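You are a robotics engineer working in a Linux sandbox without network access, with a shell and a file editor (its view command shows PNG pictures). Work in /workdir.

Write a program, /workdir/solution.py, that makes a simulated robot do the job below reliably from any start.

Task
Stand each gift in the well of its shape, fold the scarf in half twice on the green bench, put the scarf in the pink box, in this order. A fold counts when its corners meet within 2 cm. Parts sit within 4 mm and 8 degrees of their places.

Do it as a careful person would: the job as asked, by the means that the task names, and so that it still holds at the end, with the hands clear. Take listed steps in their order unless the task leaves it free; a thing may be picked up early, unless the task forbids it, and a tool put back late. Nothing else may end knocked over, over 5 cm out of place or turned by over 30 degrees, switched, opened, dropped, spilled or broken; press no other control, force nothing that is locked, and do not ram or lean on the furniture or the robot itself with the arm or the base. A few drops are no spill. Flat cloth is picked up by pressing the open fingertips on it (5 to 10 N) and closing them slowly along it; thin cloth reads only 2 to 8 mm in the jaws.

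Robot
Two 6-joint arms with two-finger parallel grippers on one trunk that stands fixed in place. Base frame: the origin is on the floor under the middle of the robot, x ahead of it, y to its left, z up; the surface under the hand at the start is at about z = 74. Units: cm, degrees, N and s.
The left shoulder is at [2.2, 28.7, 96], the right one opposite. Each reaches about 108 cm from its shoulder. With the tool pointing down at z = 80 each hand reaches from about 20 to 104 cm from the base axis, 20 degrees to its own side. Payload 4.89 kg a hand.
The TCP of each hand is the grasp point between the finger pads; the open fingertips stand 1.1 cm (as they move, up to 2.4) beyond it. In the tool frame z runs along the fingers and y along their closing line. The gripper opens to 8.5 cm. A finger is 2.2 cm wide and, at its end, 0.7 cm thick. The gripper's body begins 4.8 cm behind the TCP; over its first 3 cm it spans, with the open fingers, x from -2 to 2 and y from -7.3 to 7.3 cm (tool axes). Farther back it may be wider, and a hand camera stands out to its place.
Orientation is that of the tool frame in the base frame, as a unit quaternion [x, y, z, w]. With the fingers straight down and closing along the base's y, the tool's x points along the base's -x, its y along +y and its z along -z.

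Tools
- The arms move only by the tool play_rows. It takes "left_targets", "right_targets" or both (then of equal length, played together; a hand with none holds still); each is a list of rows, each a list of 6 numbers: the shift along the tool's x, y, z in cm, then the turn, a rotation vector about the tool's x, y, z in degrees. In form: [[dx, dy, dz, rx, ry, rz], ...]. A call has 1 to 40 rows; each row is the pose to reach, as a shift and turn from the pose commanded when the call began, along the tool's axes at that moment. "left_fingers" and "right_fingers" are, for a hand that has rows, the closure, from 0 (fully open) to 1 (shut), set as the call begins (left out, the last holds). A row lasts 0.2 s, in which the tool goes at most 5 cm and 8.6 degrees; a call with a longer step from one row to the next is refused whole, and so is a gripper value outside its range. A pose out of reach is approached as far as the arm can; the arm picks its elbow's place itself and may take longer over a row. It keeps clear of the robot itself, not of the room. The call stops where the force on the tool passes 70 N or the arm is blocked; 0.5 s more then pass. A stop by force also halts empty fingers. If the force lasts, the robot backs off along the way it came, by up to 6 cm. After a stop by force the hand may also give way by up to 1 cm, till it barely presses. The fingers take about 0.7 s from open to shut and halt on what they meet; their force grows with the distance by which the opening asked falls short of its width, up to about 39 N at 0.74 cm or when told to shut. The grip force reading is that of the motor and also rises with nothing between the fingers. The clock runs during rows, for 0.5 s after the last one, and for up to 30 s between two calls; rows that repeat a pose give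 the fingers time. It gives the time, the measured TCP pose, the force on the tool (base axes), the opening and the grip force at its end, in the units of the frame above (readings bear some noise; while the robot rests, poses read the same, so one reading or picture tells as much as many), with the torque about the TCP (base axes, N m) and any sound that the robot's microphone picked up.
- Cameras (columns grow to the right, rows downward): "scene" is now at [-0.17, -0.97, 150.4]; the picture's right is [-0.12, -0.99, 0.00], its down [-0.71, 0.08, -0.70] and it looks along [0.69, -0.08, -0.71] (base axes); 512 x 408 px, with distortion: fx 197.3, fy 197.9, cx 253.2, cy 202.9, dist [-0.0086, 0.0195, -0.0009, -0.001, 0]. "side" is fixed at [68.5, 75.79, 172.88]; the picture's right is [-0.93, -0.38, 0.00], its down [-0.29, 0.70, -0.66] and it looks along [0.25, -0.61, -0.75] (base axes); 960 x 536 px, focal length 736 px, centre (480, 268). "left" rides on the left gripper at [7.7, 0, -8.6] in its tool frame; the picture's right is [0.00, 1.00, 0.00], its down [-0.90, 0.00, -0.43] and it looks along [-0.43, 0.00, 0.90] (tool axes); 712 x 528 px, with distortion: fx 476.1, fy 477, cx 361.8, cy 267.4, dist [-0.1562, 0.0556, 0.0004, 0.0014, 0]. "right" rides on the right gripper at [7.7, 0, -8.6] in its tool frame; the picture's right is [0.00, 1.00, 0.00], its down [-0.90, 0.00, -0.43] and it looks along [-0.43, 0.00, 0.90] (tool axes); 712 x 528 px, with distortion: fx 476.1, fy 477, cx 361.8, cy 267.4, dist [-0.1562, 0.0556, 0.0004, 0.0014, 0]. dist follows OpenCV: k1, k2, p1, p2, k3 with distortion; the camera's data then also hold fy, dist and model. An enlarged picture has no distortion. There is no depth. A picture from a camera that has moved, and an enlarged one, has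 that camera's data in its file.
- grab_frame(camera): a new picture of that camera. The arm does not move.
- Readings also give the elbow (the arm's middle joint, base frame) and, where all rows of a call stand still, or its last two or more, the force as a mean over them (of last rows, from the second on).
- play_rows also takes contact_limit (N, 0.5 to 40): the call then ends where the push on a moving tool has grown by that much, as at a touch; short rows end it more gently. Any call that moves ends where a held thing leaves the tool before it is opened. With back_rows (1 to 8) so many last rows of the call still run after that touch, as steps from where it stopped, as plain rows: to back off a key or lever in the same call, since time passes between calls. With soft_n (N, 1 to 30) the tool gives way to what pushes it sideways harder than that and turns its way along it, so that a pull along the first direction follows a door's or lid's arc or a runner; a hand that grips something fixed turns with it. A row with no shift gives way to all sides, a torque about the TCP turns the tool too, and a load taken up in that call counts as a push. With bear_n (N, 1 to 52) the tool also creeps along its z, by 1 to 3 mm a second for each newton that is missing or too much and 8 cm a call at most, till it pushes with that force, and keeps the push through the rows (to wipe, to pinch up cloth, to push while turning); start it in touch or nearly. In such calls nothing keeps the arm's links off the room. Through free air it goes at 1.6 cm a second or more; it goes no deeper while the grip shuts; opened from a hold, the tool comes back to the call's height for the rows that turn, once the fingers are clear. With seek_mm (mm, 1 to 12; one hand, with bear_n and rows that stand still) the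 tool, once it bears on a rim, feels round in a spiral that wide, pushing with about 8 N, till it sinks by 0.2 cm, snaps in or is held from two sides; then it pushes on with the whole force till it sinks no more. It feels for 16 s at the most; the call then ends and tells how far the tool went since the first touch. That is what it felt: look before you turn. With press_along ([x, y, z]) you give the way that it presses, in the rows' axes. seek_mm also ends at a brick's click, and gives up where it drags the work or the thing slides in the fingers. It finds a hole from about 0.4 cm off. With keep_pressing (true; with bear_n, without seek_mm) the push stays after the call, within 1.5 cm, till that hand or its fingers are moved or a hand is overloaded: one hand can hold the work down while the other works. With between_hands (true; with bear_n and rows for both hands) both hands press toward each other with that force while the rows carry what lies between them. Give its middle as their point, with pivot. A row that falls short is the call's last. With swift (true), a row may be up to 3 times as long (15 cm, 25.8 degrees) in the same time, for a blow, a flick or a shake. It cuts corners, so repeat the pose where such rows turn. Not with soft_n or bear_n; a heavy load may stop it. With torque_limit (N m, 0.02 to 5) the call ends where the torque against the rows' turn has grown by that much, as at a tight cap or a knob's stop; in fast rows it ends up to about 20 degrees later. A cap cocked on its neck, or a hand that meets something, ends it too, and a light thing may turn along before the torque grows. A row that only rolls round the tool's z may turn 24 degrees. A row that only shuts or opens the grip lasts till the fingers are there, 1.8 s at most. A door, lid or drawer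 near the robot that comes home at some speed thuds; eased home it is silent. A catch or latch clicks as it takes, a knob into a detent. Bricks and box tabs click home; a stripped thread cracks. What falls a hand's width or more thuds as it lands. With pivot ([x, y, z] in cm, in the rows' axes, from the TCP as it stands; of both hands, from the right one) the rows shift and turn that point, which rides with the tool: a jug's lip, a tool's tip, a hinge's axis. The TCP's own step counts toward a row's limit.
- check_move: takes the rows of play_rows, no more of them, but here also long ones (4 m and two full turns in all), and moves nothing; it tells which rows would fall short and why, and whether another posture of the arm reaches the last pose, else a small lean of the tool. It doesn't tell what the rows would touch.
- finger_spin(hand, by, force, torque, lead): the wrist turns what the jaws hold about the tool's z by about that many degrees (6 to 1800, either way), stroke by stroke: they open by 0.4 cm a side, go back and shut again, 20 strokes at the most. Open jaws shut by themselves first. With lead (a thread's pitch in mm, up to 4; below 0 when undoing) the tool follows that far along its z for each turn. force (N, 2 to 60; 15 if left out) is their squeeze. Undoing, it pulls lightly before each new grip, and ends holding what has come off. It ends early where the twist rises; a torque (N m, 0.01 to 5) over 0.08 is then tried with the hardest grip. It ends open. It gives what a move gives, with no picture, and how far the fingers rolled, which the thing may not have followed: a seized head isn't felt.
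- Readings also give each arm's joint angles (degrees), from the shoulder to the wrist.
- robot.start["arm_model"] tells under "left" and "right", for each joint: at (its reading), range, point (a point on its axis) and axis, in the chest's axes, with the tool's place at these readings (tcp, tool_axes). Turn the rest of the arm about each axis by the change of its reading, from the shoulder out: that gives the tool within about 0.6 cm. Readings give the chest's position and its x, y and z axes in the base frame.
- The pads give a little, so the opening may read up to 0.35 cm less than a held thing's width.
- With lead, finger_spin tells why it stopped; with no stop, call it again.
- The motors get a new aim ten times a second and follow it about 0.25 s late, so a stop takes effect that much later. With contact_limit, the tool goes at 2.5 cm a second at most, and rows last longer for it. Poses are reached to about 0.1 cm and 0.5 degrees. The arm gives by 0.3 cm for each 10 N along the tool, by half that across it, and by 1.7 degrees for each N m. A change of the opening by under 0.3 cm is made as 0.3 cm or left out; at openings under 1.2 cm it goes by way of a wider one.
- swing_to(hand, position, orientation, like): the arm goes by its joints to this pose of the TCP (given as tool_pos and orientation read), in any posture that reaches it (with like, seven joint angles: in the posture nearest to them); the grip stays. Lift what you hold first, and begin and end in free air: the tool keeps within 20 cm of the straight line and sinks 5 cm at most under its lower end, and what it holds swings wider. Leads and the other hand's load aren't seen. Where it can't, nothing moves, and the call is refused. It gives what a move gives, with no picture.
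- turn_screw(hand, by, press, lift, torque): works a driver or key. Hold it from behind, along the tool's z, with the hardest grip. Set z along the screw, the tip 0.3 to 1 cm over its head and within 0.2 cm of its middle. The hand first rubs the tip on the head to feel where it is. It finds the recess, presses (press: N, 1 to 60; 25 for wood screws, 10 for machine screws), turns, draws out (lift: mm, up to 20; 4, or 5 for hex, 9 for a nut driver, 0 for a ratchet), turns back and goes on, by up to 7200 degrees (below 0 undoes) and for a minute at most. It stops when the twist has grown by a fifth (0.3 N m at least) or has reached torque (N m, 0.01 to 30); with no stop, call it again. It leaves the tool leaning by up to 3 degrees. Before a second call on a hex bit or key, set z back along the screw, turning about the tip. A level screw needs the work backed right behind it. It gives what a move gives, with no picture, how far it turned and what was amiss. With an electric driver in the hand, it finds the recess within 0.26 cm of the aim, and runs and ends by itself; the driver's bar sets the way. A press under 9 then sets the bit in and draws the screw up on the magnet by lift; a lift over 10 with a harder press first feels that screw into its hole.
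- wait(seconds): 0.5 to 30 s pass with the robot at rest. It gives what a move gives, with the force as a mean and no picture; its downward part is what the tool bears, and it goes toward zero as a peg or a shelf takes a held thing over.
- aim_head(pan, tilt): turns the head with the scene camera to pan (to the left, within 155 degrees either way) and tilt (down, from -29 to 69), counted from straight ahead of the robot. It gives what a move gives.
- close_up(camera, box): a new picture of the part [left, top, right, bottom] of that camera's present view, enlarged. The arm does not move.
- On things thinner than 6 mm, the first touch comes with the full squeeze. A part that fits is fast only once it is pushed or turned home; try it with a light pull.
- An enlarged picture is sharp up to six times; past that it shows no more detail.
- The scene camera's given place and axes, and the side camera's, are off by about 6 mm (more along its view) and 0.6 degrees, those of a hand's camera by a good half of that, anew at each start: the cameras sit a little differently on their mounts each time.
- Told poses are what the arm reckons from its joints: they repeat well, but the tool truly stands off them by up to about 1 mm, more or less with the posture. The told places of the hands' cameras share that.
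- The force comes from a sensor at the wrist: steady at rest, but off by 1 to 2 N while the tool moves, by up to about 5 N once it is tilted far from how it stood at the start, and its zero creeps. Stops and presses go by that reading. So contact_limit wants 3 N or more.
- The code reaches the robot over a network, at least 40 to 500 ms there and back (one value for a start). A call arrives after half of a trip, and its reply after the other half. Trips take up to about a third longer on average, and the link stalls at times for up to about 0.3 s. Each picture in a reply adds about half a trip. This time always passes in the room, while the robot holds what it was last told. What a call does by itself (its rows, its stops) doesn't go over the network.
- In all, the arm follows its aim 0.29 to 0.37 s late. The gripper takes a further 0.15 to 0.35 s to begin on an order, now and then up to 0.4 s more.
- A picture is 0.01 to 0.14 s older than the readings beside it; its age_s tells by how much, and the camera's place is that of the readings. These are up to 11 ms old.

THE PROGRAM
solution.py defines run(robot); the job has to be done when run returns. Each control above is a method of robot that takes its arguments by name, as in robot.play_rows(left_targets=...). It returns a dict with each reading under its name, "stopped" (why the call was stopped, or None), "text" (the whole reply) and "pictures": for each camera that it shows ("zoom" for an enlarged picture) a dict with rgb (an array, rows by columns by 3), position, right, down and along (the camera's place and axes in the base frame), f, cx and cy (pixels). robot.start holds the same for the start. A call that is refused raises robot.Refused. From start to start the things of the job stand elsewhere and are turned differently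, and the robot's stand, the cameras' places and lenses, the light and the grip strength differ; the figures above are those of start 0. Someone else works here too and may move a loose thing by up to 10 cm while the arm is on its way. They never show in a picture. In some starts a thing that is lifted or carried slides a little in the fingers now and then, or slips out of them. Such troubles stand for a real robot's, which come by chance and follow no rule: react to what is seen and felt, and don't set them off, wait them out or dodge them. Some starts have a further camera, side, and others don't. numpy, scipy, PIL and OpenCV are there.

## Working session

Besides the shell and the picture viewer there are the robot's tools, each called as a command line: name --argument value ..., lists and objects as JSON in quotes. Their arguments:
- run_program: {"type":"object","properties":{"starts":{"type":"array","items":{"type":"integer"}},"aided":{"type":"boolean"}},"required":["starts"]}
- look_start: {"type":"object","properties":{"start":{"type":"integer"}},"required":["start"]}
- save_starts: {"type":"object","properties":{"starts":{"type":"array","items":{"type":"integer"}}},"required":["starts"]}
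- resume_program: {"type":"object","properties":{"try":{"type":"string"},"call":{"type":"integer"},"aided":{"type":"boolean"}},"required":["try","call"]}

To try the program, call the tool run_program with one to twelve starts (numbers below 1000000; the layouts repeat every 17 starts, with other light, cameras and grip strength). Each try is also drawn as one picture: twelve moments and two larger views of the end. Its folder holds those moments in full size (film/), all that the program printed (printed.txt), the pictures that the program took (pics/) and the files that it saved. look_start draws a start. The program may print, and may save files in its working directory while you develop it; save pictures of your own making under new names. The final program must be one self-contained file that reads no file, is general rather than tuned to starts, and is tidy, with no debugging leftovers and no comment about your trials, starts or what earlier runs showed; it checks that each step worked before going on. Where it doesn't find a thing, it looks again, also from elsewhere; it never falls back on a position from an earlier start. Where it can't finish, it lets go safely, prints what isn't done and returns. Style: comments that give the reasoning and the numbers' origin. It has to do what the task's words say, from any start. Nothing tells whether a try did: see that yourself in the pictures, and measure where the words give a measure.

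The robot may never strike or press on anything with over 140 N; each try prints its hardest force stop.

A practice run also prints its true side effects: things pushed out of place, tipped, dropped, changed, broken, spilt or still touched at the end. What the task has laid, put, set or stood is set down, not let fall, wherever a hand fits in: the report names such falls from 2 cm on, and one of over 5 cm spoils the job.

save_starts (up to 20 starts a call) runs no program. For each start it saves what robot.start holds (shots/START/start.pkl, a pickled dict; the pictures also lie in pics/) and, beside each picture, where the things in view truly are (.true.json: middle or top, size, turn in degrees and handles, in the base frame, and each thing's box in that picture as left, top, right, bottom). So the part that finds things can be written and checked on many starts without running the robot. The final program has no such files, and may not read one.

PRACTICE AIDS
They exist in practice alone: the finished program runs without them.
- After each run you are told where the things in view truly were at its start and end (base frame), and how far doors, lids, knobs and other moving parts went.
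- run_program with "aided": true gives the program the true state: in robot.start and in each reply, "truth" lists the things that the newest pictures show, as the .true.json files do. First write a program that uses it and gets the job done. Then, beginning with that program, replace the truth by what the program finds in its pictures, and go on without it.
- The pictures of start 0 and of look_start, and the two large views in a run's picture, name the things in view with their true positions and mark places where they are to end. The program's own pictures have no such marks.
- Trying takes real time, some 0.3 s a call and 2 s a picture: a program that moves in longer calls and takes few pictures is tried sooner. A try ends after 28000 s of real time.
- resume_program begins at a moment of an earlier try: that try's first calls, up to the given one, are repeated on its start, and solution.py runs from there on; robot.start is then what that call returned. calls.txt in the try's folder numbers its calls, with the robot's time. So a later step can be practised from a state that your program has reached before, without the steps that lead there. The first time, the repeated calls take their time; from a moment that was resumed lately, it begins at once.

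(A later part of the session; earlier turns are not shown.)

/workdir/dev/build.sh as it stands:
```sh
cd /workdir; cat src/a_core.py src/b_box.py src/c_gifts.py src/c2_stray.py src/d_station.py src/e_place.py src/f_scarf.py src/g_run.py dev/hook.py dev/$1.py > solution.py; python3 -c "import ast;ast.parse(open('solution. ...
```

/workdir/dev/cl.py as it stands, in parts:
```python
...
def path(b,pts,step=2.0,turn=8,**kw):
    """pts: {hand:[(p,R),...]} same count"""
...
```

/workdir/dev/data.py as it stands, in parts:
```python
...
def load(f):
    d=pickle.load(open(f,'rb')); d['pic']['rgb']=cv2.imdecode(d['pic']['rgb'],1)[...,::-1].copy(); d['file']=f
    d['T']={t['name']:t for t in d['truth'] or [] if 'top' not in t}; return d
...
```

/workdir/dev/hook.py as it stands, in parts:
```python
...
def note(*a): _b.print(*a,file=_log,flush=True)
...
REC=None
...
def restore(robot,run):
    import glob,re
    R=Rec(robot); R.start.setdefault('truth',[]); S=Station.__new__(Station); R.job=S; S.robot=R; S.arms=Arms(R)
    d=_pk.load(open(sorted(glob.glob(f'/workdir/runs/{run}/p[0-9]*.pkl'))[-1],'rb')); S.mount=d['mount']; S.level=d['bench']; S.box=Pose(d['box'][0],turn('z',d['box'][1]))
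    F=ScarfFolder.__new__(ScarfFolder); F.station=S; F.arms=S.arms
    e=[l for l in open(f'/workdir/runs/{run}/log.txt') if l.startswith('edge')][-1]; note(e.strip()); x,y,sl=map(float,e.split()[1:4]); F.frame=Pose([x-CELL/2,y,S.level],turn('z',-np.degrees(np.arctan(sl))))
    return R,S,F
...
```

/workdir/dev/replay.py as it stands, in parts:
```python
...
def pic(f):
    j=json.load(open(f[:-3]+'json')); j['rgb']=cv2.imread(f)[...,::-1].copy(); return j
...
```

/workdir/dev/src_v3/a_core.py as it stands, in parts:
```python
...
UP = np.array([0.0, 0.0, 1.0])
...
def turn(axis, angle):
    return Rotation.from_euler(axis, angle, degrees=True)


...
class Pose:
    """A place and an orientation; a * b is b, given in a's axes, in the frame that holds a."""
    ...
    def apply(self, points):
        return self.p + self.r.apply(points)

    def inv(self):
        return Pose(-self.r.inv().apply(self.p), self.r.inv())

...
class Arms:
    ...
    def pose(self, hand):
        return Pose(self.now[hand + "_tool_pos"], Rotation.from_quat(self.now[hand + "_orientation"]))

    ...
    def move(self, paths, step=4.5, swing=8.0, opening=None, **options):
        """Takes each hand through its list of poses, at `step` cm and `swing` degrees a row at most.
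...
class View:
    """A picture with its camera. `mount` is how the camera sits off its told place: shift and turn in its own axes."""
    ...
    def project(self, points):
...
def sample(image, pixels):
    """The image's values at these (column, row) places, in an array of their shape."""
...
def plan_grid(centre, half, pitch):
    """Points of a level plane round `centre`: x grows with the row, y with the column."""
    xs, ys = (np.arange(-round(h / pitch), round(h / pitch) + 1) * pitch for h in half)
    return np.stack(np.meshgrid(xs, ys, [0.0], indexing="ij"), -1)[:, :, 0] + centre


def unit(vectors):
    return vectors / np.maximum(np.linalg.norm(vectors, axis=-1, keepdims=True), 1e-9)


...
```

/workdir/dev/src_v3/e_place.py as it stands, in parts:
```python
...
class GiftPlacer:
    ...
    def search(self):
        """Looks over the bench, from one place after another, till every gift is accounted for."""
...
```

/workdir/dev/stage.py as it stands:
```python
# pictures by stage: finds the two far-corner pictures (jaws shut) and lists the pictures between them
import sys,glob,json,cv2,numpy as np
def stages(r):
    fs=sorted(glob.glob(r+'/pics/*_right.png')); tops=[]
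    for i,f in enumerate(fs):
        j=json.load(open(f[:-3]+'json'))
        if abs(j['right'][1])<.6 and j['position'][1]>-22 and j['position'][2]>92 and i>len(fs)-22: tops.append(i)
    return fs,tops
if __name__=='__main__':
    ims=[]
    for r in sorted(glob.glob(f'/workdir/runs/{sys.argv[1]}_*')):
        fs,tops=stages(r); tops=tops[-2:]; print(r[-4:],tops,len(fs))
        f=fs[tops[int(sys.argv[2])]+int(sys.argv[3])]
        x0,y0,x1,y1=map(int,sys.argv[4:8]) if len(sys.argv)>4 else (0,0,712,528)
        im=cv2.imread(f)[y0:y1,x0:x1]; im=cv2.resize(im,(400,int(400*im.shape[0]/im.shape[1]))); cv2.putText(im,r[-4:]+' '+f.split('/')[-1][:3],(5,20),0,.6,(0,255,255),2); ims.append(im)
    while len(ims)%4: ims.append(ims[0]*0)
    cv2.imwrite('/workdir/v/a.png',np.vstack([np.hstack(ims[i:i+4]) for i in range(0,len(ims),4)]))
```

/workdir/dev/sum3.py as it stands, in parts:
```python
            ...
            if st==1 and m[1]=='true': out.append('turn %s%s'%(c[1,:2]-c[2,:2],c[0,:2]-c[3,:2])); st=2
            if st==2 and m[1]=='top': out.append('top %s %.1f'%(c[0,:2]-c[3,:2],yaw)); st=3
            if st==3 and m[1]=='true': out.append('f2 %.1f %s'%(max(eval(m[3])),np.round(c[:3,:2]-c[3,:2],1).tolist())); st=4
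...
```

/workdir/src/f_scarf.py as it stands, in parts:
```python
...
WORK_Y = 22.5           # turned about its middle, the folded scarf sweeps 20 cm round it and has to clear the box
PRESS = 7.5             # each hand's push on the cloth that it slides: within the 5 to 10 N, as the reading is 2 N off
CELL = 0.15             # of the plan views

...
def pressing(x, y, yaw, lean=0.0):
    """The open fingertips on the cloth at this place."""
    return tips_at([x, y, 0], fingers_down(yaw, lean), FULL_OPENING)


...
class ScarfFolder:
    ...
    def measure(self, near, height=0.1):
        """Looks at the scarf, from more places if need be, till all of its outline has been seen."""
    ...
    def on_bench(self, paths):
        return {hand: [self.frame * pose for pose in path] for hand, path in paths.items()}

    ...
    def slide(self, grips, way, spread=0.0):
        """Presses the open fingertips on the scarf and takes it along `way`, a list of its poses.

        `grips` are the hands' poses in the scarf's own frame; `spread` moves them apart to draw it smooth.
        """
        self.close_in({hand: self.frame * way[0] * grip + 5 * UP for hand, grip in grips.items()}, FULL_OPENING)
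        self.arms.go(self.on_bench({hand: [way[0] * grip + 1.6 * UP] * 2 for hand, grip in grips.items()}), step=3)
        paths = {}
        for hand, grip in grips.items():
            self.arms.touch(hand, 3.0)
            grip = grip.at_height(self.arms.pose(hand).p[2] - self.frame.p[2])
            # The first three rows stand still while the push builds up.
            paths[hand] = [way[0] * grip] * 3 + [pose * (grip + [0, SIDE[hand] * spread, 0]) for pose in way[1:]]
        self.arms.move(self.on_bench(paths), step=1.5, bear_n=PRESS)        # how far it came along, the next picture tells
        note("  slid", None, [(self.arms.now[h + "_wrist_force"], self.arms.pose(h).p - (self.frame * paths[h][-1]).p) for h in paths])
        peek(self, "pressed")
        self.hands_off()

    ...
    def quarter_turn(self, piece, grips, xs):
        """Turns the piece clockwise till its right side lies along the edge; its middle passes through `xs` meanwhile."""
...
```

```bash
cd /workdir && sed -i "s/if st==2 and m\[1\]=='top'/if st==2 and m[1]=='under': out.append('und %s'%(c[1,:2]-c[2,:2]))\n            if st==2 and m[1]=='top'/" dev/sum3.py && python3 dev/sum3.py 083; sed -n '/FOLD 1/,/FOLD 2/p' runs/083_start4017/log.txt | cut -c1-200
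```

```text
1735 f1 [-0.2  0.3][-0.4 -0.3]|turn [ 0.1  0.1][-0.2  0.4]|und [ 0.2 -0.1]|top [ 0.4  0.5] -4.9|f2 1.2 [[1.0, 0.7], [0.5, 0.0], [0.4, 0.1]]|end 1.2 sl 4 h 3
1773 f1 [-0.4  0. ][-0.3 -0.1]|turn [-0.3  0.4][-0.1  0.3]|und [-0.3  0.5]|top [-0.1  0.4] 0.0|f2 1.4 [[0.3, 0.5], [0.2, -0.3], [-0.2, -0.8]]|end 1.6 sl 4 h 3
2042 f1 [-0.4  0.2][-0.5  0. ]|turn [ 0.   0.3][-0.1  0.4]|und [ 0.   0.1]|top [ 0.   0.5] -2.9|f2 1.1 [[0.2, 0.6], [-0.4, 0.1], [-0.5, -0.2]]|end 1.3 sl 4 h 3
           STOP call 134 235.3 stopped in row 3 (right hand): the held thing left the tool; the commanded pose is now the measured one
2044 f1 [-0.3  0. ][-0.3 -0.2]|turn [-0.6  0.6][-0.1  0.3]|und [-0.6  0.5]|top [-0.1  0.4] -0.5|f2 1.8 [[0.4, 0.5], [0.0, -0.2], [-0.9, -0.8]]|end 2.1 sl 4 h 3
2047 f1 [-0.2  0.2][-0.4 -0.1]|turn [ 0.2  0.2][-0.1  0.4]|und [ 0.1  0.2]|top [ 0.2  0.6] -5.1|f2 1.1 [[0.7, 0.9], [0.2, 0.3], [0.2, 0.0]]|end 1.2 sl 4 h 3
3009 f1 [-0.4  0.3][-0.6 -0.1]|turn [ 0.3  0.3][-0.1  0.6]|und [ 0.3  0.2]|top [ 0.3  0.8] -4.0|f2 1.4 [[0.9, 1.1], [-0.3, 0.3], [-0.1, 0.2]]|end 1.5 sl 4 h 3
3010 f1 [-0.4 -0.1][-0.2 -0.3]|turn [-1.6  0.6][-0.6 -0.1]|und [-1.5  0.8]|top [-0.5  0.2] 0.0|f2 2.1 [[0.1, 0.4], [-0.2, 0.1], [-1.7, -0.6]]|end 2.3 sl 5 h 3
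        LIFT moved [[-1.5, -0.40000000000000036], [-1.4, -2.5999999999999996], [-0.9000000000000001, -2.3999999999999986], [-1.1999999999999957, -0.09999999999999964]]
3012 f1 [-0.3  0.3][-0.5  0. ]|turn [-0.1  0.4][ 0.   0.5]|und [ 0.   0.4]|top [ 0.6  0.6] -4.6|f2 1.2 [[0.9, 0.6], [0.6, 0.1], [0.3, -0.4]]|end 1.1 sl 4 h 3
           STOP call 84 133.9 stopped in row 3 (right hand): the held thing left the tool; the commanded pose is now the measured one
        LIFT moved [[-0.20000000000000284, -0.1999999999999993], [0.39999999999999947, 0.0], [0.6000000000000005, 0.0], [-0.29999999999999716, -0.1999999999999993]]
3020 f1 [-0.3  0. ][-0.2 -0.2]|turn [-0.1  0.3][-0.3  0.2]|und [-0.1  0.2]|top [-0.2  0.3] -0.5|f2 0.9 [[0.2, 0.5], [0.9, 0.2], [0.6, 0.0]]|end 0.7 sl 4 h 3
4016 f1 [-0.2 -0.1][-0.2 -0.1]|turn [-0.7  0.7][-0.1  0.2]|und [-1.3  0.7]|top [-0.1  0.4] 0.0|f2 2.3 [[0.5, 0.5], [0.3, -0.2], [-1.3, -1.0]]|end 2.4 sl 5 h 3
           STOP call 135 224.8 stopped in row 3 (right hand): the held thing left the tool; the commanded pose is now the measured one
4017 f1 [-0.5  0. ][-0.4 -0.2]|turn [-1.2  1.2][-0.1  0.3]|und [-1.7  1. ]|top [-0.1  0.5] -0.6|f2 2.8 [[0.4, 0.6], [0.1, 0.0], [-2.0, -0.9]]|end 3.0 sl 4 h 3
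4020 f1 [-0.1  0.2][-0.4  0. ]|turn [ 0.1  0. ][ 0.   0.4]|und [ 0.  0.]|top [ 0.2  0.4] -4.8|f2 0.6 [[0.3, 0.5], [0.3, 0.0], [0.2, 0.0]]|end 0.8 sl 4 h 3
FOLD 1 74
  slid None [([1.5, 3.3, 9.0], array([ 0.1 ,  0.16, -0.07])), ([1.9, -3.9, 8.2], array([ 0.12, -0.1 , -0.04]))]
     pressed [[36.0, 14.0, 0.3], [0.3, 14.0, 0.2], [1.6, 12.9, 0.1], [36.1, 13.7, 0.1]] d [35.7, 34.4, 0.4, 1.7, 35.8, 34.5] top 2.1
  piece [18.09 22.24] 1.3 36.06 17.95 near [-0.11 30.14] [ 0.41 13.89] views 2
     true [[35.9, 13.9, 0.2], [0.3, 14.0, 0.2], [1.5, 12.8, 0.1], [36.0, 13.6, 0.1]] d [35.6, 34.4, 0.3, 1.7, 35.7, 34.5] top 1.6
  slid None [([2.7, 1.5, 7.1], array([ 0.19, -0.  , -0.03])), ([2.5, -0.4, 5.8], array([ 0.17,  0.01, -0.01]))]
     pressed [[33.3, 13.3, 0.2], [-2.3, 14.4, 0.2], [-0.4, 13.1, 0.2], [33.4, 12.9, 0.1]] d [35.6, 33.7, 0.4, 2.3, 35.7, 33.8] top 1.7
  piece [15.58 22.27] -0.8 36.02 17.98 near [-2.31 30.66] [-2.34 14.3 ] views 2
     true [[33.1, 13.3, 0.2], [-2.3, 14.4, -0.0], [-0.6, 13.2, 0.1], [33.3, 13.0, 0.1]] d [35.4, 33.7, 0.4, 2.1, 35.6, 33.9] top 1.6
     under [[33.1, 13.4, 0.2], [-2.3, 14.2, -0.0], [-0.6, 13.2, 0.1], [33.3, 13.0, 0.1]] d [35.4, 33.7, 0.5, 2.0, 35.6, 33.9] top 1.3
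     lifted [[33.1, 13.4, 0.2], [-2.3, 14.3, 0.3], [-0.6, 13.2, 0.1], [33.3, 13.0, 0.1]] d [35.4, 33.7, 0.5, 2.0, 35.6, 33.9] top 1.7
  hem [(0.16, [-0.4, -1.6, 0.8], array([-0.01, -0.03, -0.06])), (0.16, [1.3, 0.7, -1.4], array([ 0.03, -0.01,  0.03]))]
     gripped [[33.0, 13.5, 0.2], [-2.1, 14.2, 1.1], [-0.5, 13.2, -0.0], [33.2, 13.0, 0.1]] d [35.1, 33.5, 0.5, 2.2, 35.3, 33.7] top 1.3
  far corner [20.46 14.3   0.1 ] [19.36 14.3   0.1 ] -0.6295986084102668 13.381558733868678
     top [[19.1, 13.8, 0.2], [4.2, 14.2, 14.5], [4.5, 13.2, 12.6], [19.2, 13.3, 0.1]] d [20.7, 19.2, 0.5, 2.2, 20.8, 19.3] top 14.8
     over [[19.7, 13.8, 0.2], [17.1, 13.3, 4.1], [16.5, 12.4, 2.2], [19.3, 13.3, 0.1]] d [4.7, 4.0, 0.6, 2.2, 4.6, 3.6] top 4.3
  piece [11.43 22.39] -1.7 18.4 18.25 near [ 3.55 30.08] [ 2.07 13.59] views 1
     true [[19.7, 13.9, 0.2], [19.4, 13.3, 0.2], [17.3, 12.4, 0.2], [19.3, 13.3, 0.1]] d [0.7, 2.8, 0.7, 2.3, 0.1, 2.2] top 4.0
FOLD 2 137
```

```bash
cd /workdir && cat > dev/corner.py <<'E'
import sys,glob,pickle,re,cv2,numpy as np
sys.path.insert(0,'/workdir/dev')
from replay import S
# plan views of the piece at the first measure after FOLD 1 (k-th)
k=int(sys.argv[1]); ims=[]
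for r in sys.argv[2:]:
    r='/workdir/runs/'+r; L=open(r+'/log.txt').read()
    n1=int(re.search(r'FOLD 1 (\d+)',L)[1]); x,y,sl=map(float,re.search(r'edge (\S+) (\S+) (\S+)',L).groups())
    ps=[pickle.load(open(f,'rb')) for f in sorted(glob.glob(r+'/p[0-9]*.pkl'))]
    ms=[p for p in ps if 'measure' in p['tag'] and 'peek' not in p['tag']]
    i=[j for j,p in enumerate(ms) if p['call']>n1][0]+k
    p=ms[i]; pic=dict(p['pic']); pic['rgb']=cv2.imdecode(pic['rgb'],1)[...,::-1].copy()
    v=S.View(pic,p['mount']); F=S.Pose([x,y,p['bench']])
    g=S.plan_grid(np.array([12.,21.,.1]),(17,13),.06)
    im=S.sample(pic['rgb'],v.project(g+F.p))[::-1,::-1].copy()
    cv2.putText(im,r[-4:],(5,25),0,.8,(255,255,0),2); ims.append(im)
while len(ims)%4: ims.append(ims[0]*0)
cv2.imwrite('/tmp/pm.png',np.vstack([np.hstack(ims[i:i+4]) for i in range(0,len(ims),4)])[...,::-1])
E
python3 dev/corner.py 0 083_start4017 083_start3010 083_start4016 083_start2044 083_start4020 083_start3020 083_start1735 081_start1773
```

```text
(no output)
```

View /tmp/pm.png

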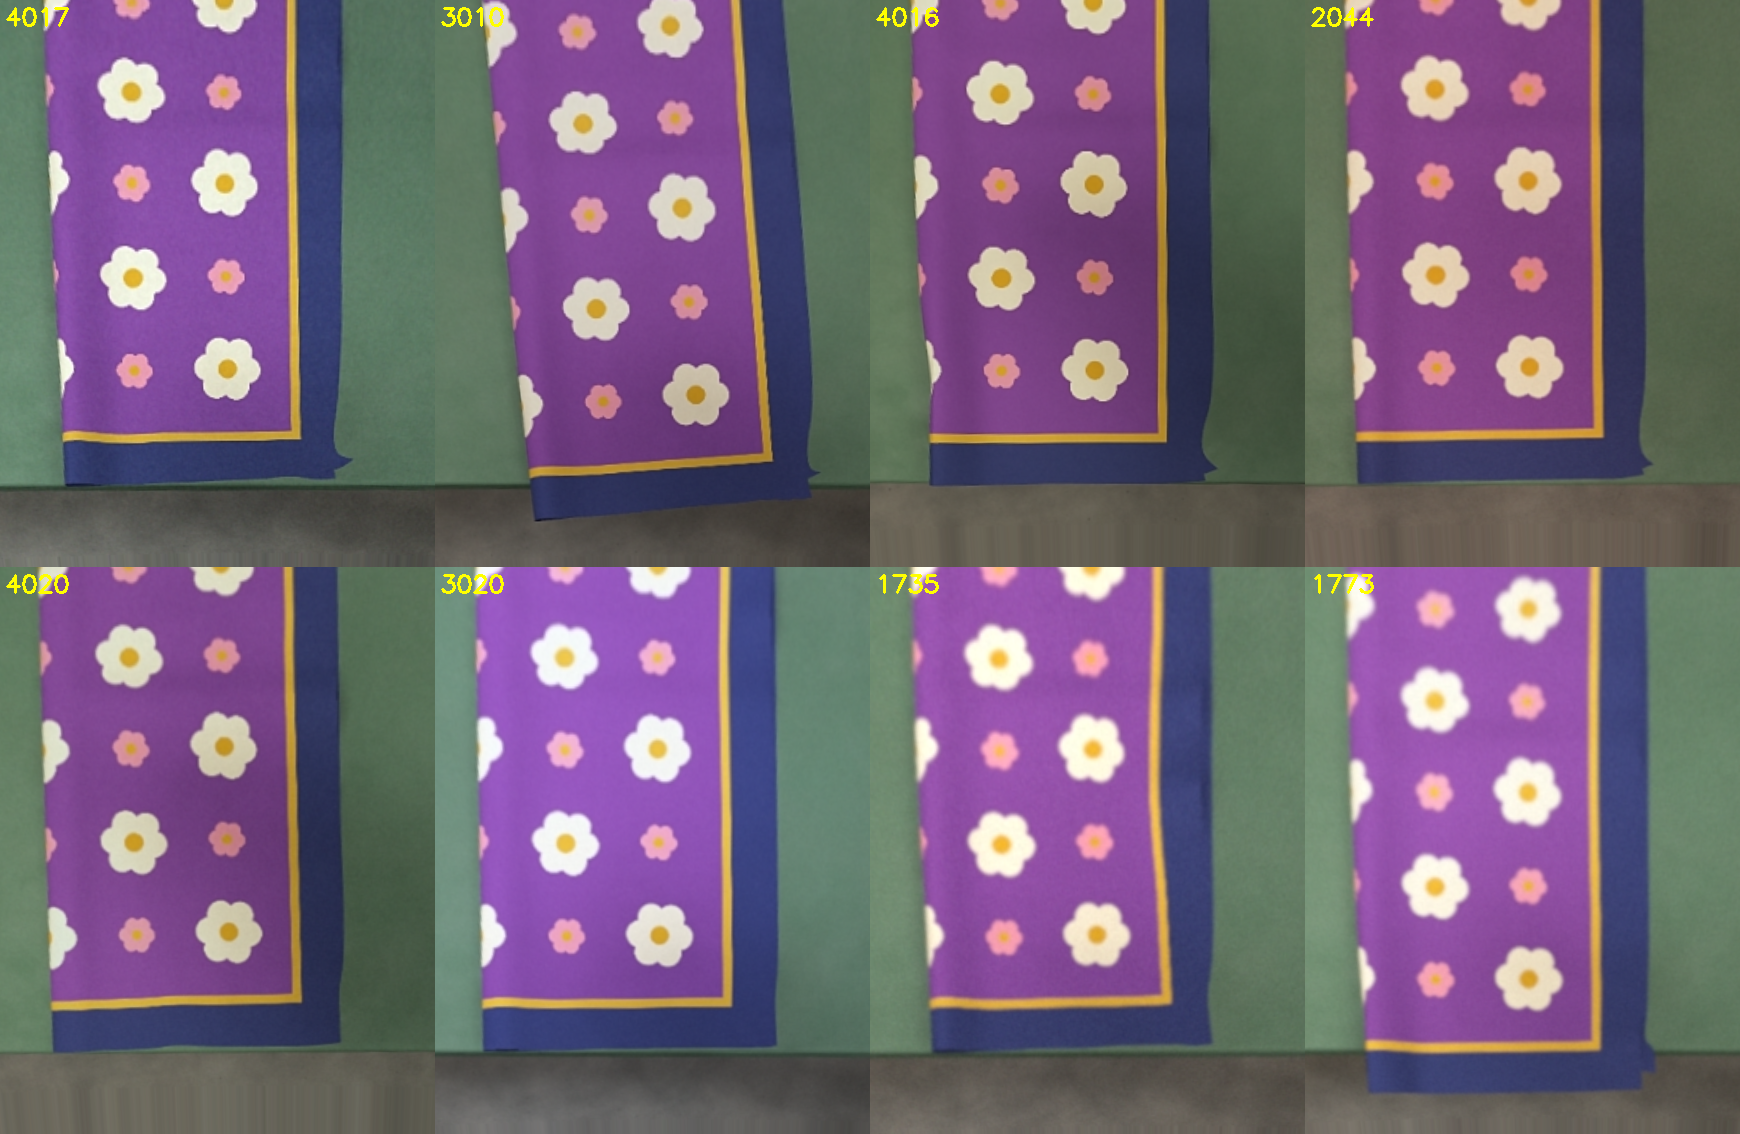

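```bash
cd /workdir && grep -n "bear_n\|PRESS" dev/g*.py dev/s[0-9].py | cut -c1-170 | head -30; for n in 056 057 058 059 060 061 062 063 064 065 066 067 068 069 070 071; do for d in runs/${n}_*; do [ -f $d/log.txt ] && grep -q "FOLD 1" $d/log.txt && echo $n $(grep -h "ends = {" $d/solution.py | head -1| cut -c1-110) $(grep -h "^PRESS" $d/solution.py | cut -c1-12); done; done | uniq -c; python3 dev/sum3.py 064 065 2>&1 | grep -v "^   " | cut -c1-175
```

```text
dev/g11.py:7:    global PRESS,F,STILL,STEP
dev/g11.py:12:    for PRESS,STILL,STEP in ((7.5,3,1.5),):
dev/g11.py:14:        note('press',PRESS,STILL,STEP); F.slide(grips,way); way=way[::-1]; twist()
dev/g12.py:13:            try: A.move({h:[(F.frame*g).at_height(z0[h])]*(1 if y else 6) for h,g in G(a,y).items()},step=1.5,bear_n=5,**kw); show('  bear %s'%a)
      4 058 ends = {"left": pressing(3.3, 11, -45), "right": pressing(2.2, -14, 90)} PRESS = 7.5
     10 064 ends = {"left": pressing(3.3, 11, -45), "right": pressing(2.2, -14, 90)} PRESS = 7.5
2040 f1 [-0.4  0. ][-0.3 -0.4]|turn [-0.3  0.4][-0.3  0.2]|und [-0.3  0.4]|top [-0.2  0.2] -1.4|f2 0.7 [[0.3, 0.4], [0.6, 0.4], [0.3, 0.0]]|end 0.6 sl 3 h 3
2042 f1 [ 0.   0.2][-0.5  0.1]|turn [ 0.1  0.1][ 0.1  0.5]|und [ 0.   0.1]|top [ 0.7  0.6] -6.1|f2 1.5 [[1.1, 0.9], [-0.1, 0.0], [0.1, 0.0]]|end 1.7 sl 3 h 3
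2044 f1 [ 0.   0.2][-0.4  0. ]|turn [ 0.1  0.1][ 0.   0.4]|und [ 0.2  0.1]|top [ 0.7  0.7] -5.9|f2 1.4 [[1.1, 0.9], [0.5, -0.2], [0.6, -0.1]]|end 1.6 sl 4 h 3
2046 f1 [-0.4  0. ][-0.3 -0.3]|turn [-0.2  0.4][-0.3  0.3]|und [-0.1  0.4]|top [-0.2  0.3] 0.0|f2 0.9 [[0.3, 0.6], [0.3, 0.3], [0.0, -0.1]]|end 1.0 sl 3 h 3
2047 f1 [-0.3 -0.1][ 0.  -0.2]|turn [-0.7  0.4][-0.3  0.1]|und [-0.7  0.4]|top [ 0.   0.2] -1.8|f2 0.9 [[0.4, 0.4], [0.6, 0.0], [-0.2, -0.3]]|end 1.2 sl 4 h 3
2048 f1 [-0.5  0. ][-0.2 -0.1]|turn [-0.2  0.6][-0.2  0.3]|und [-0.2  0.6]|top [ 0.1  0.4] -1.4|f2 0.8 [[0.3, 0.6], [-0.2, 0.7], [-0.3, 0.1]]|end 1.0 sl 3 h 3
2050 f1 [-0.3  0. ][-0.3 -0.2]|turn [-0.1  0.4][-0.2  0.2]|und [-0.1  0.3]|top [-0.1  0.3] -0.8|f2 0.6 [[0.2, 0.4], [0.0, 0.6], [-0.1, 0.4]]|end 0.8 sl 3 h 3
2051  sl 0 h 0
2053 f1 [-0.3  0.1][-0.3 -0.2]|turn [-0.2  0.4][-0.3  0.3]|und [-0.1  0.4]|top [-0.2  0.2] -2.6|f2 0.6 [[0.3, 0.4], [0.2, 0.4], [-0.1, -0.1]]|end 0.9 sl 3 h 3
2054 f1 [-0.4 -0.1][-0.1 -0.4]|turn [-0.3  0.5][-0.4  0. ]|und [-0.3  0.5]|top [-0.2  0.1] -3.6|f2 1.0 [[0.4, 0.3], [1.0, 0.2], [0.6, -0.2]]|end 0.9 sl 3 h 3
2056 f1 [-0.5  0. ][-0.3 -0.3]|turn [-0.5  0.6][-0.3  0.4]|und [-0.6  0.6]|top [-0.2  0.4] -1.2|f2 1.2 [[0.3, 0.5], [0.2, 0.4], [-0.5, -0.4]]|end 1.4 sl 3 h 3
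2041  sl 0 h 0
2043  sl 0 h 0
2045  sl 0 h 0
2046  sl 0 h 0
2048  sl 0 h 0
2049  sl 0 h 0
2051  sl 0 h 0
2052  sl 0 h 0
2055  sl 0 h 0
2056  sl 0 h 0
2065  sl 0 h 0
2068  sl 0 h 0
```

```bash
cd /workdir && cat > dev/g25.py <<'E'
def lag(F,tag):
    c=F.frame.inv().apply(REC.seen['scarf']['own_corners'])
    ey=unit((c[0]-c[1])*[1,1,0]); ex=np.cross(ey,UP)
    d=c[2]-c[1]; e=c[3]-c[0]
    note('LAG',tag,np.round([d@ex,d@ey],1),np.round([e@ex,e@ey],1),'len',round(np.linalg.norm(c[2]-c[3]),1))
def run(robot):
    global PRESS
    R,S,F=restore(robot,'083_start4017')
    piece=F.measure(np.array([11,WORK_Y,0.])); lag(F,'start')
    for force in (4,4,7.5,4,7.5,7.5):
        PRESS=force
        ends = {"left": pressing(3.3, 11, -45), "right": pressing(3.0, 1.5 - piece.width / 2, 90)}
        piece=F.quarter_turn(piece, ends, (16.3, 18.4, 18.8, 18.6, piece.width / 2)); lag(F,'cw %s'%force)
        PRESS=4
        ends = {"left": pressing(3.3, 11, -45), "right": pressing(2.2, -14, 90)}
        sh=np.linspace(0,1,11); xs=np.interp(sh,np.linspace(0,1,6),[piece.pose.p[0],18.6,18.8,18.4,16.3,11.3]); ys=np.interp(sh,[0,.3],[piece.pose.p[1],WORK_Y])
        F.slide(ends,[Pose([x,y,0],turn('z',(piece.pose.yaw-90)*(1-s))) for x,y,s in zip(xs,ys,sh)])
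        piece=F.measure(np.array([11,WORK_Y,0.])); lag(F,'  back')
E
sh dev/build.sh g25; sed -n 70,76p runs/083_start4017/calls.txt
```

```text
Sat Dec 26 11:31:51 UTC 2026
70 98.3 s play_rows
71 102.1 s play_rows
72 102.2 s check_move
73 106.0 s play_rows
74 106.0 s grab_frame
75 110.1 s play_rows
76 113.1 s play_rows
```

resume_program --try "083_start4017" --call 74 --aided true

```text
start 4017: the program ran to its end; ended at 498 s after 211 calls; force stops 0; side effects: none; picture: runs/084_start4017/film.png
truly, at the start (base frame, cm): ring box middle [66.8, -6.8, 75.5], turned -90.0 degrees; scent bottle middle [64.0, 1.1, 76.2], turned 151.0 degrees; pill box middle [63.1, -13.2, 75.2], turned -101.0 degrees; lipstick case middle [73.5, -41.6, 77.2], turned -36.0 degrees; scarf ring middle [59.8, -5.3, 75.2], turned 21.0 degrees; brooch box middle [63.8, -32.4, 75.4], turned 65.0 degrees; locket box middle [66.8, -24.5, 75.3], turned -112.0 degrees; scarf middle [77.8, 24.3, 74.1], its own corners [[57.8, 39.4, 74.0], [62.1, 4.5, 74.0], [97.8, 8.9, 74.0], [93.5, 44.1, 74.0]], 100% lying open; green bench top [92.7, -12.5, 74.0], turned -90.0 degrees; pink box top [84.0, -12.5, 74.4], turned -90.0 degrees; pink box middle [84.0, -18.5, 75.5], turned -90.0 degrees
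truly, at the end (base frame, cm): ring box middle [66.8, -6.8, 75.5], turned -90.0 degrees; scent bottle middle [64.0, 1.1, 76.2], turned 151.0 degrees; pill box middle [63.1, -13.2, 75.2], turned -101.0 degrees; lipstick case middle [73.5, -41.6, 77.2], turned -36.0 degrees; scarf ring middle [59.8, -5.3, 75.2], turned 21.0 degrees; brooch box middle [63.8, -32.4, 75.4], turned 65.0 degrees; locket box middle [66.8, -24.5, 75.3], turned -112.0 degrees; scarf middle [69.1, 22.4, 74.1], its own corners [[77.6, 40.0, 74.1], [76.4, 4.4, 74.0], [77.5, 5.7, 74.0], [78.1, 40.2, 74.0]], 50% lying open; green bench top [92.7, -12.5, 74.0], turned -90.0 degrees; pink box top [84.0, -12.5, 74.4], turned -90.0 degrees; folded teal t-shirt middle [78.6, 67.9, 79.2], turned -91.0 degrees; folded teal t-shirt middle [79.4, 67.3, 77.1], turned -89.0 degrees
```

```bash
cd /workdir; grep "LAG\|slid None\|TROUBLE\|STOP" runs/084_start4017/log.txt | cut -c1-170
```

```text
LAG start [0.5 0. ] [0.4 0.2] len 36.0
  slid None [([0.3, 2.5, 4.9], array([-0.04,  0.12, -0.03])), ([0.4, -1.9, 3.7], array([ 0.05, -0.05, -0.04]))]
LAG cw 4 [0.5 0. ] [0.3 0.2] len 36.0
  slid None [([2.2, -1.0, 4.4], array([ 0.12, -0.  ,  0.01])), ([-0.2, 0.4, 4.0], array([ 0.05, -0.01, -0.02]))]
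LAG   back [0.5 0. ] [0.4 0.2] len 36.0
  slid None [([0.0, 1.5, 3.3], array([0.07, 0.06, 0.  ])), ([0.2, -1.4, 3.6], array([ 0.07,  0.05, -0.02]))]
LAG cw 4 [0.6 0.3] [0.3 0.3] len 35.7
  slid None [([2.0, -0.8, 5.4], array([ 0.05, -0.  , -0.03])), ([1.0, -0.2, 4.6], array([ 0.04, -0.  , -0.01]))]
LAG   back [0.7 0.4] [0.4 0.2] len 35.6
  slid None [([0.7, 3.3, 9.5], array([ 0.08,  0.18, -0.07])), ([1.6, -3.5, 8.7], array([ 0.07, -0.15, -0.05]))]
LAG cw 7.5 [1.3 1.1] [0.3 0.3] len 34.8
  slid None [([2.0, -0.6, 4.2], array([-0.02,  0.02, -0.01])), ([0.4, 0.6, 4.6], array([ 0.13, -0.03, -0.02]))]
LAG   back [1.3 1. ] [0.4 0.3] len 34.9
  slid None [([0.1, 1.3, 4.1], array([ 0.02,  0.1 , -0.03])), ([0.3, -1.6, 3.8], array([-0.06, -0.01, -0.02]))]
LAG cw 4 [1.3 1. ] [0.3 0.3] len 34.9
  slid None [([1.4, -1.2, 4.5], array([ 0.03, -0.01,  0.  ])), ([0.7, 0.6, 5.1], array([ 0.07, -0.01, -0.02]))]
LAG   back [1.3 1.1] [0.4 0.3] len 34.8
  slid None [([0.6, 3.1, 7.7], array([ 0.08,  0.14, -0.05])), ([0.8, -2.4, 8.5], array([ 0.07, -0.1 , -0.06]))]
LAG cw 7.5 [1.3 1.2] [0.3 0.3] len 34.7
  slid None [([1.9, -0.6, 4.5], array([ 0.01, -0.  , -0.01])), ([-0.2, 0.9, 5.2], array([ 0.03, -0.  , -0.02]))]
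LAG   back [1.4 1.2] [0.4 0.3] len 34.7
  slid None [([0.1, 3.2, 7.8], array([ 0.05,  0.13, -0.03])), ([0.9, -3.5, 8.6], array([ 0.1 , -0.09, -0.06]))]
LAG cw 7.5 [1.1 1.2] [0.3 0.4] len 34.6
  slid None [([2.0, -1.0, 3.6], array([-0.06,  0.04, -0.01])), ([0.3, -0.1, 2.4], array([ 0.01, -0.  ,  0.  ]))]
LAG   back [1.1 1.3] [0.5 0.2] len 34.5
```

```bash
cd /workdir && python3 - <<'E'
import glob,pickle,numpy as np
from scipy.spatial.transform import Rotation as R
for r in sorted(glob.glob('runs/06[45]_*'))+sorted(glob.glob('runs/084_*')):
    fs=sorted(glob.glob(r+'/p[0-9]*.pkl')); out=[]
    L=[pickle.load(open(f,'rb'))['last'] for f in fs]
    o=r[-13:]
    for h in ('left','right'):
        z=[(l['clock'],l[h+'_wrist_force'][2]) for l in L if R.from_quat(l[h+'_orientation']).apply([0,0,1])[2]<-.99 and l[h+'_tool_pos'][2]>84 and l[h+'_grip_width']>1]
        z=np.array(z); T=z[-1,0]; o+=f'  {h} T={T:.0f} '+' '.join('%.1f'%np.median(z[(z[:,0]>=a*T/4)&(z[:,0]<=(a+1)*T/4),1]) if ((z[:,0]>=a*T/4)&(z[:,0]<=(a+1)*T/4)).any() else '-' for a in range(4))+f' sd {z[:,1].std():.1f}'
    print(o)
E
```

```text
064_start2040  left T=460 0.2 0.1 0.3 0.2 sd 0.2  right T=460 0.4 0.3 0.6 0.3 sd 0.4
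064_start2042  left T=496 -0.1 0.1 0.0 0.0 sd 0.3  right T=496 0.1 -0.1 -0.4 -0.5 sd 0.3
064_start2044  left T=628 0.2 0.2 0.3 0.6 sd 0.3  right T=628 -0.3 -0.2 -0.3 -0.3 sd 0.3
064_start2046  left T=625 0.2 -0.1 -0.2 -0.1 sd 0.2  right T=625 -0.2 -0.5 -0.6 -0.6 sd 0.3
064_start2047  left T=600 -0.1 -0.2 0.3 0.0 sd 0.4  right T=600 0.2 -0.2 0.0 0.5 sd 0.2
064_start2048  left T=583 0.3 0.4 0.6 0.6 sd 0.2  right T=583 0.3 -0.1 0.2 0.4 sd 0.3
064_start2050  left T=538 -0.2 0.2 -0.1 -0.2 sd 0.3  right T=538 0.1 0.1 0.0 0.2 sd 0.3Traceback (most recent call last):
  File "<stdin>", line 9, in <module>
IndexError: too many indices for array: array is 1-dimensional, but 2 were indexed
```

```bash
cd /workdir && cp src/f_scarf.py dev/f_scarf_twostage.py && cp dev/src_v3/f_scarf.py src/f_scarf.py && python3 - <<'E'
p='src/f_scarf.py'; s=open(p).read()
s=s.replace("PRESS = 7.5             # each hand's push on the cloth that it slides: within the 5 to 10 N, as the reading is 2 N off\n",
"PRESS = 8.0             # on cloth that is slid, all hands together: over the reading's 2 N of error, yet light, as the\n                        # bench's drag under a harder pressing fingertip crumples the lower layer\n")
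s=s.replace("        self.arms.move(self.on_bench(paths), step=1.5, bear_n=PRESS)        # how far it came along, the next picture tells\n",
"        self.arms.move(self.on_bench(paths), step=1.5, bear_n=PRESS / len(grips))       # the next picture tells how it went\n")
open(p,'w').write(s)
E
diff dev/src_v3/f_scarf.py src/f_scarf.py; sh dev/build.sh g24
```

```text
12c12,13
< PRESS = 7.5             # each hand's push on the cloth that it slides: within the 5 to 10 N, as the reading is 2 N off
---
> PRESS = 8.0             # on cloth that is slid, all hands together: over the reading's 2 N of error, yet light, as the
>                         # bench's drag under a harder pressing fingertip crumples the lower layer
173c174
<         self.arms.move(self.on_bench(paths), step=1.5, bear_n=PRESS)        # how far it came along, the next picture tells
---
>         self.arms.move(self.on_bench(paths), step=1.5, bear_n=PRESS / len(grips))       # the next picture tells how it went
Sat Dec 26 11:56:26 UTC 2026
```

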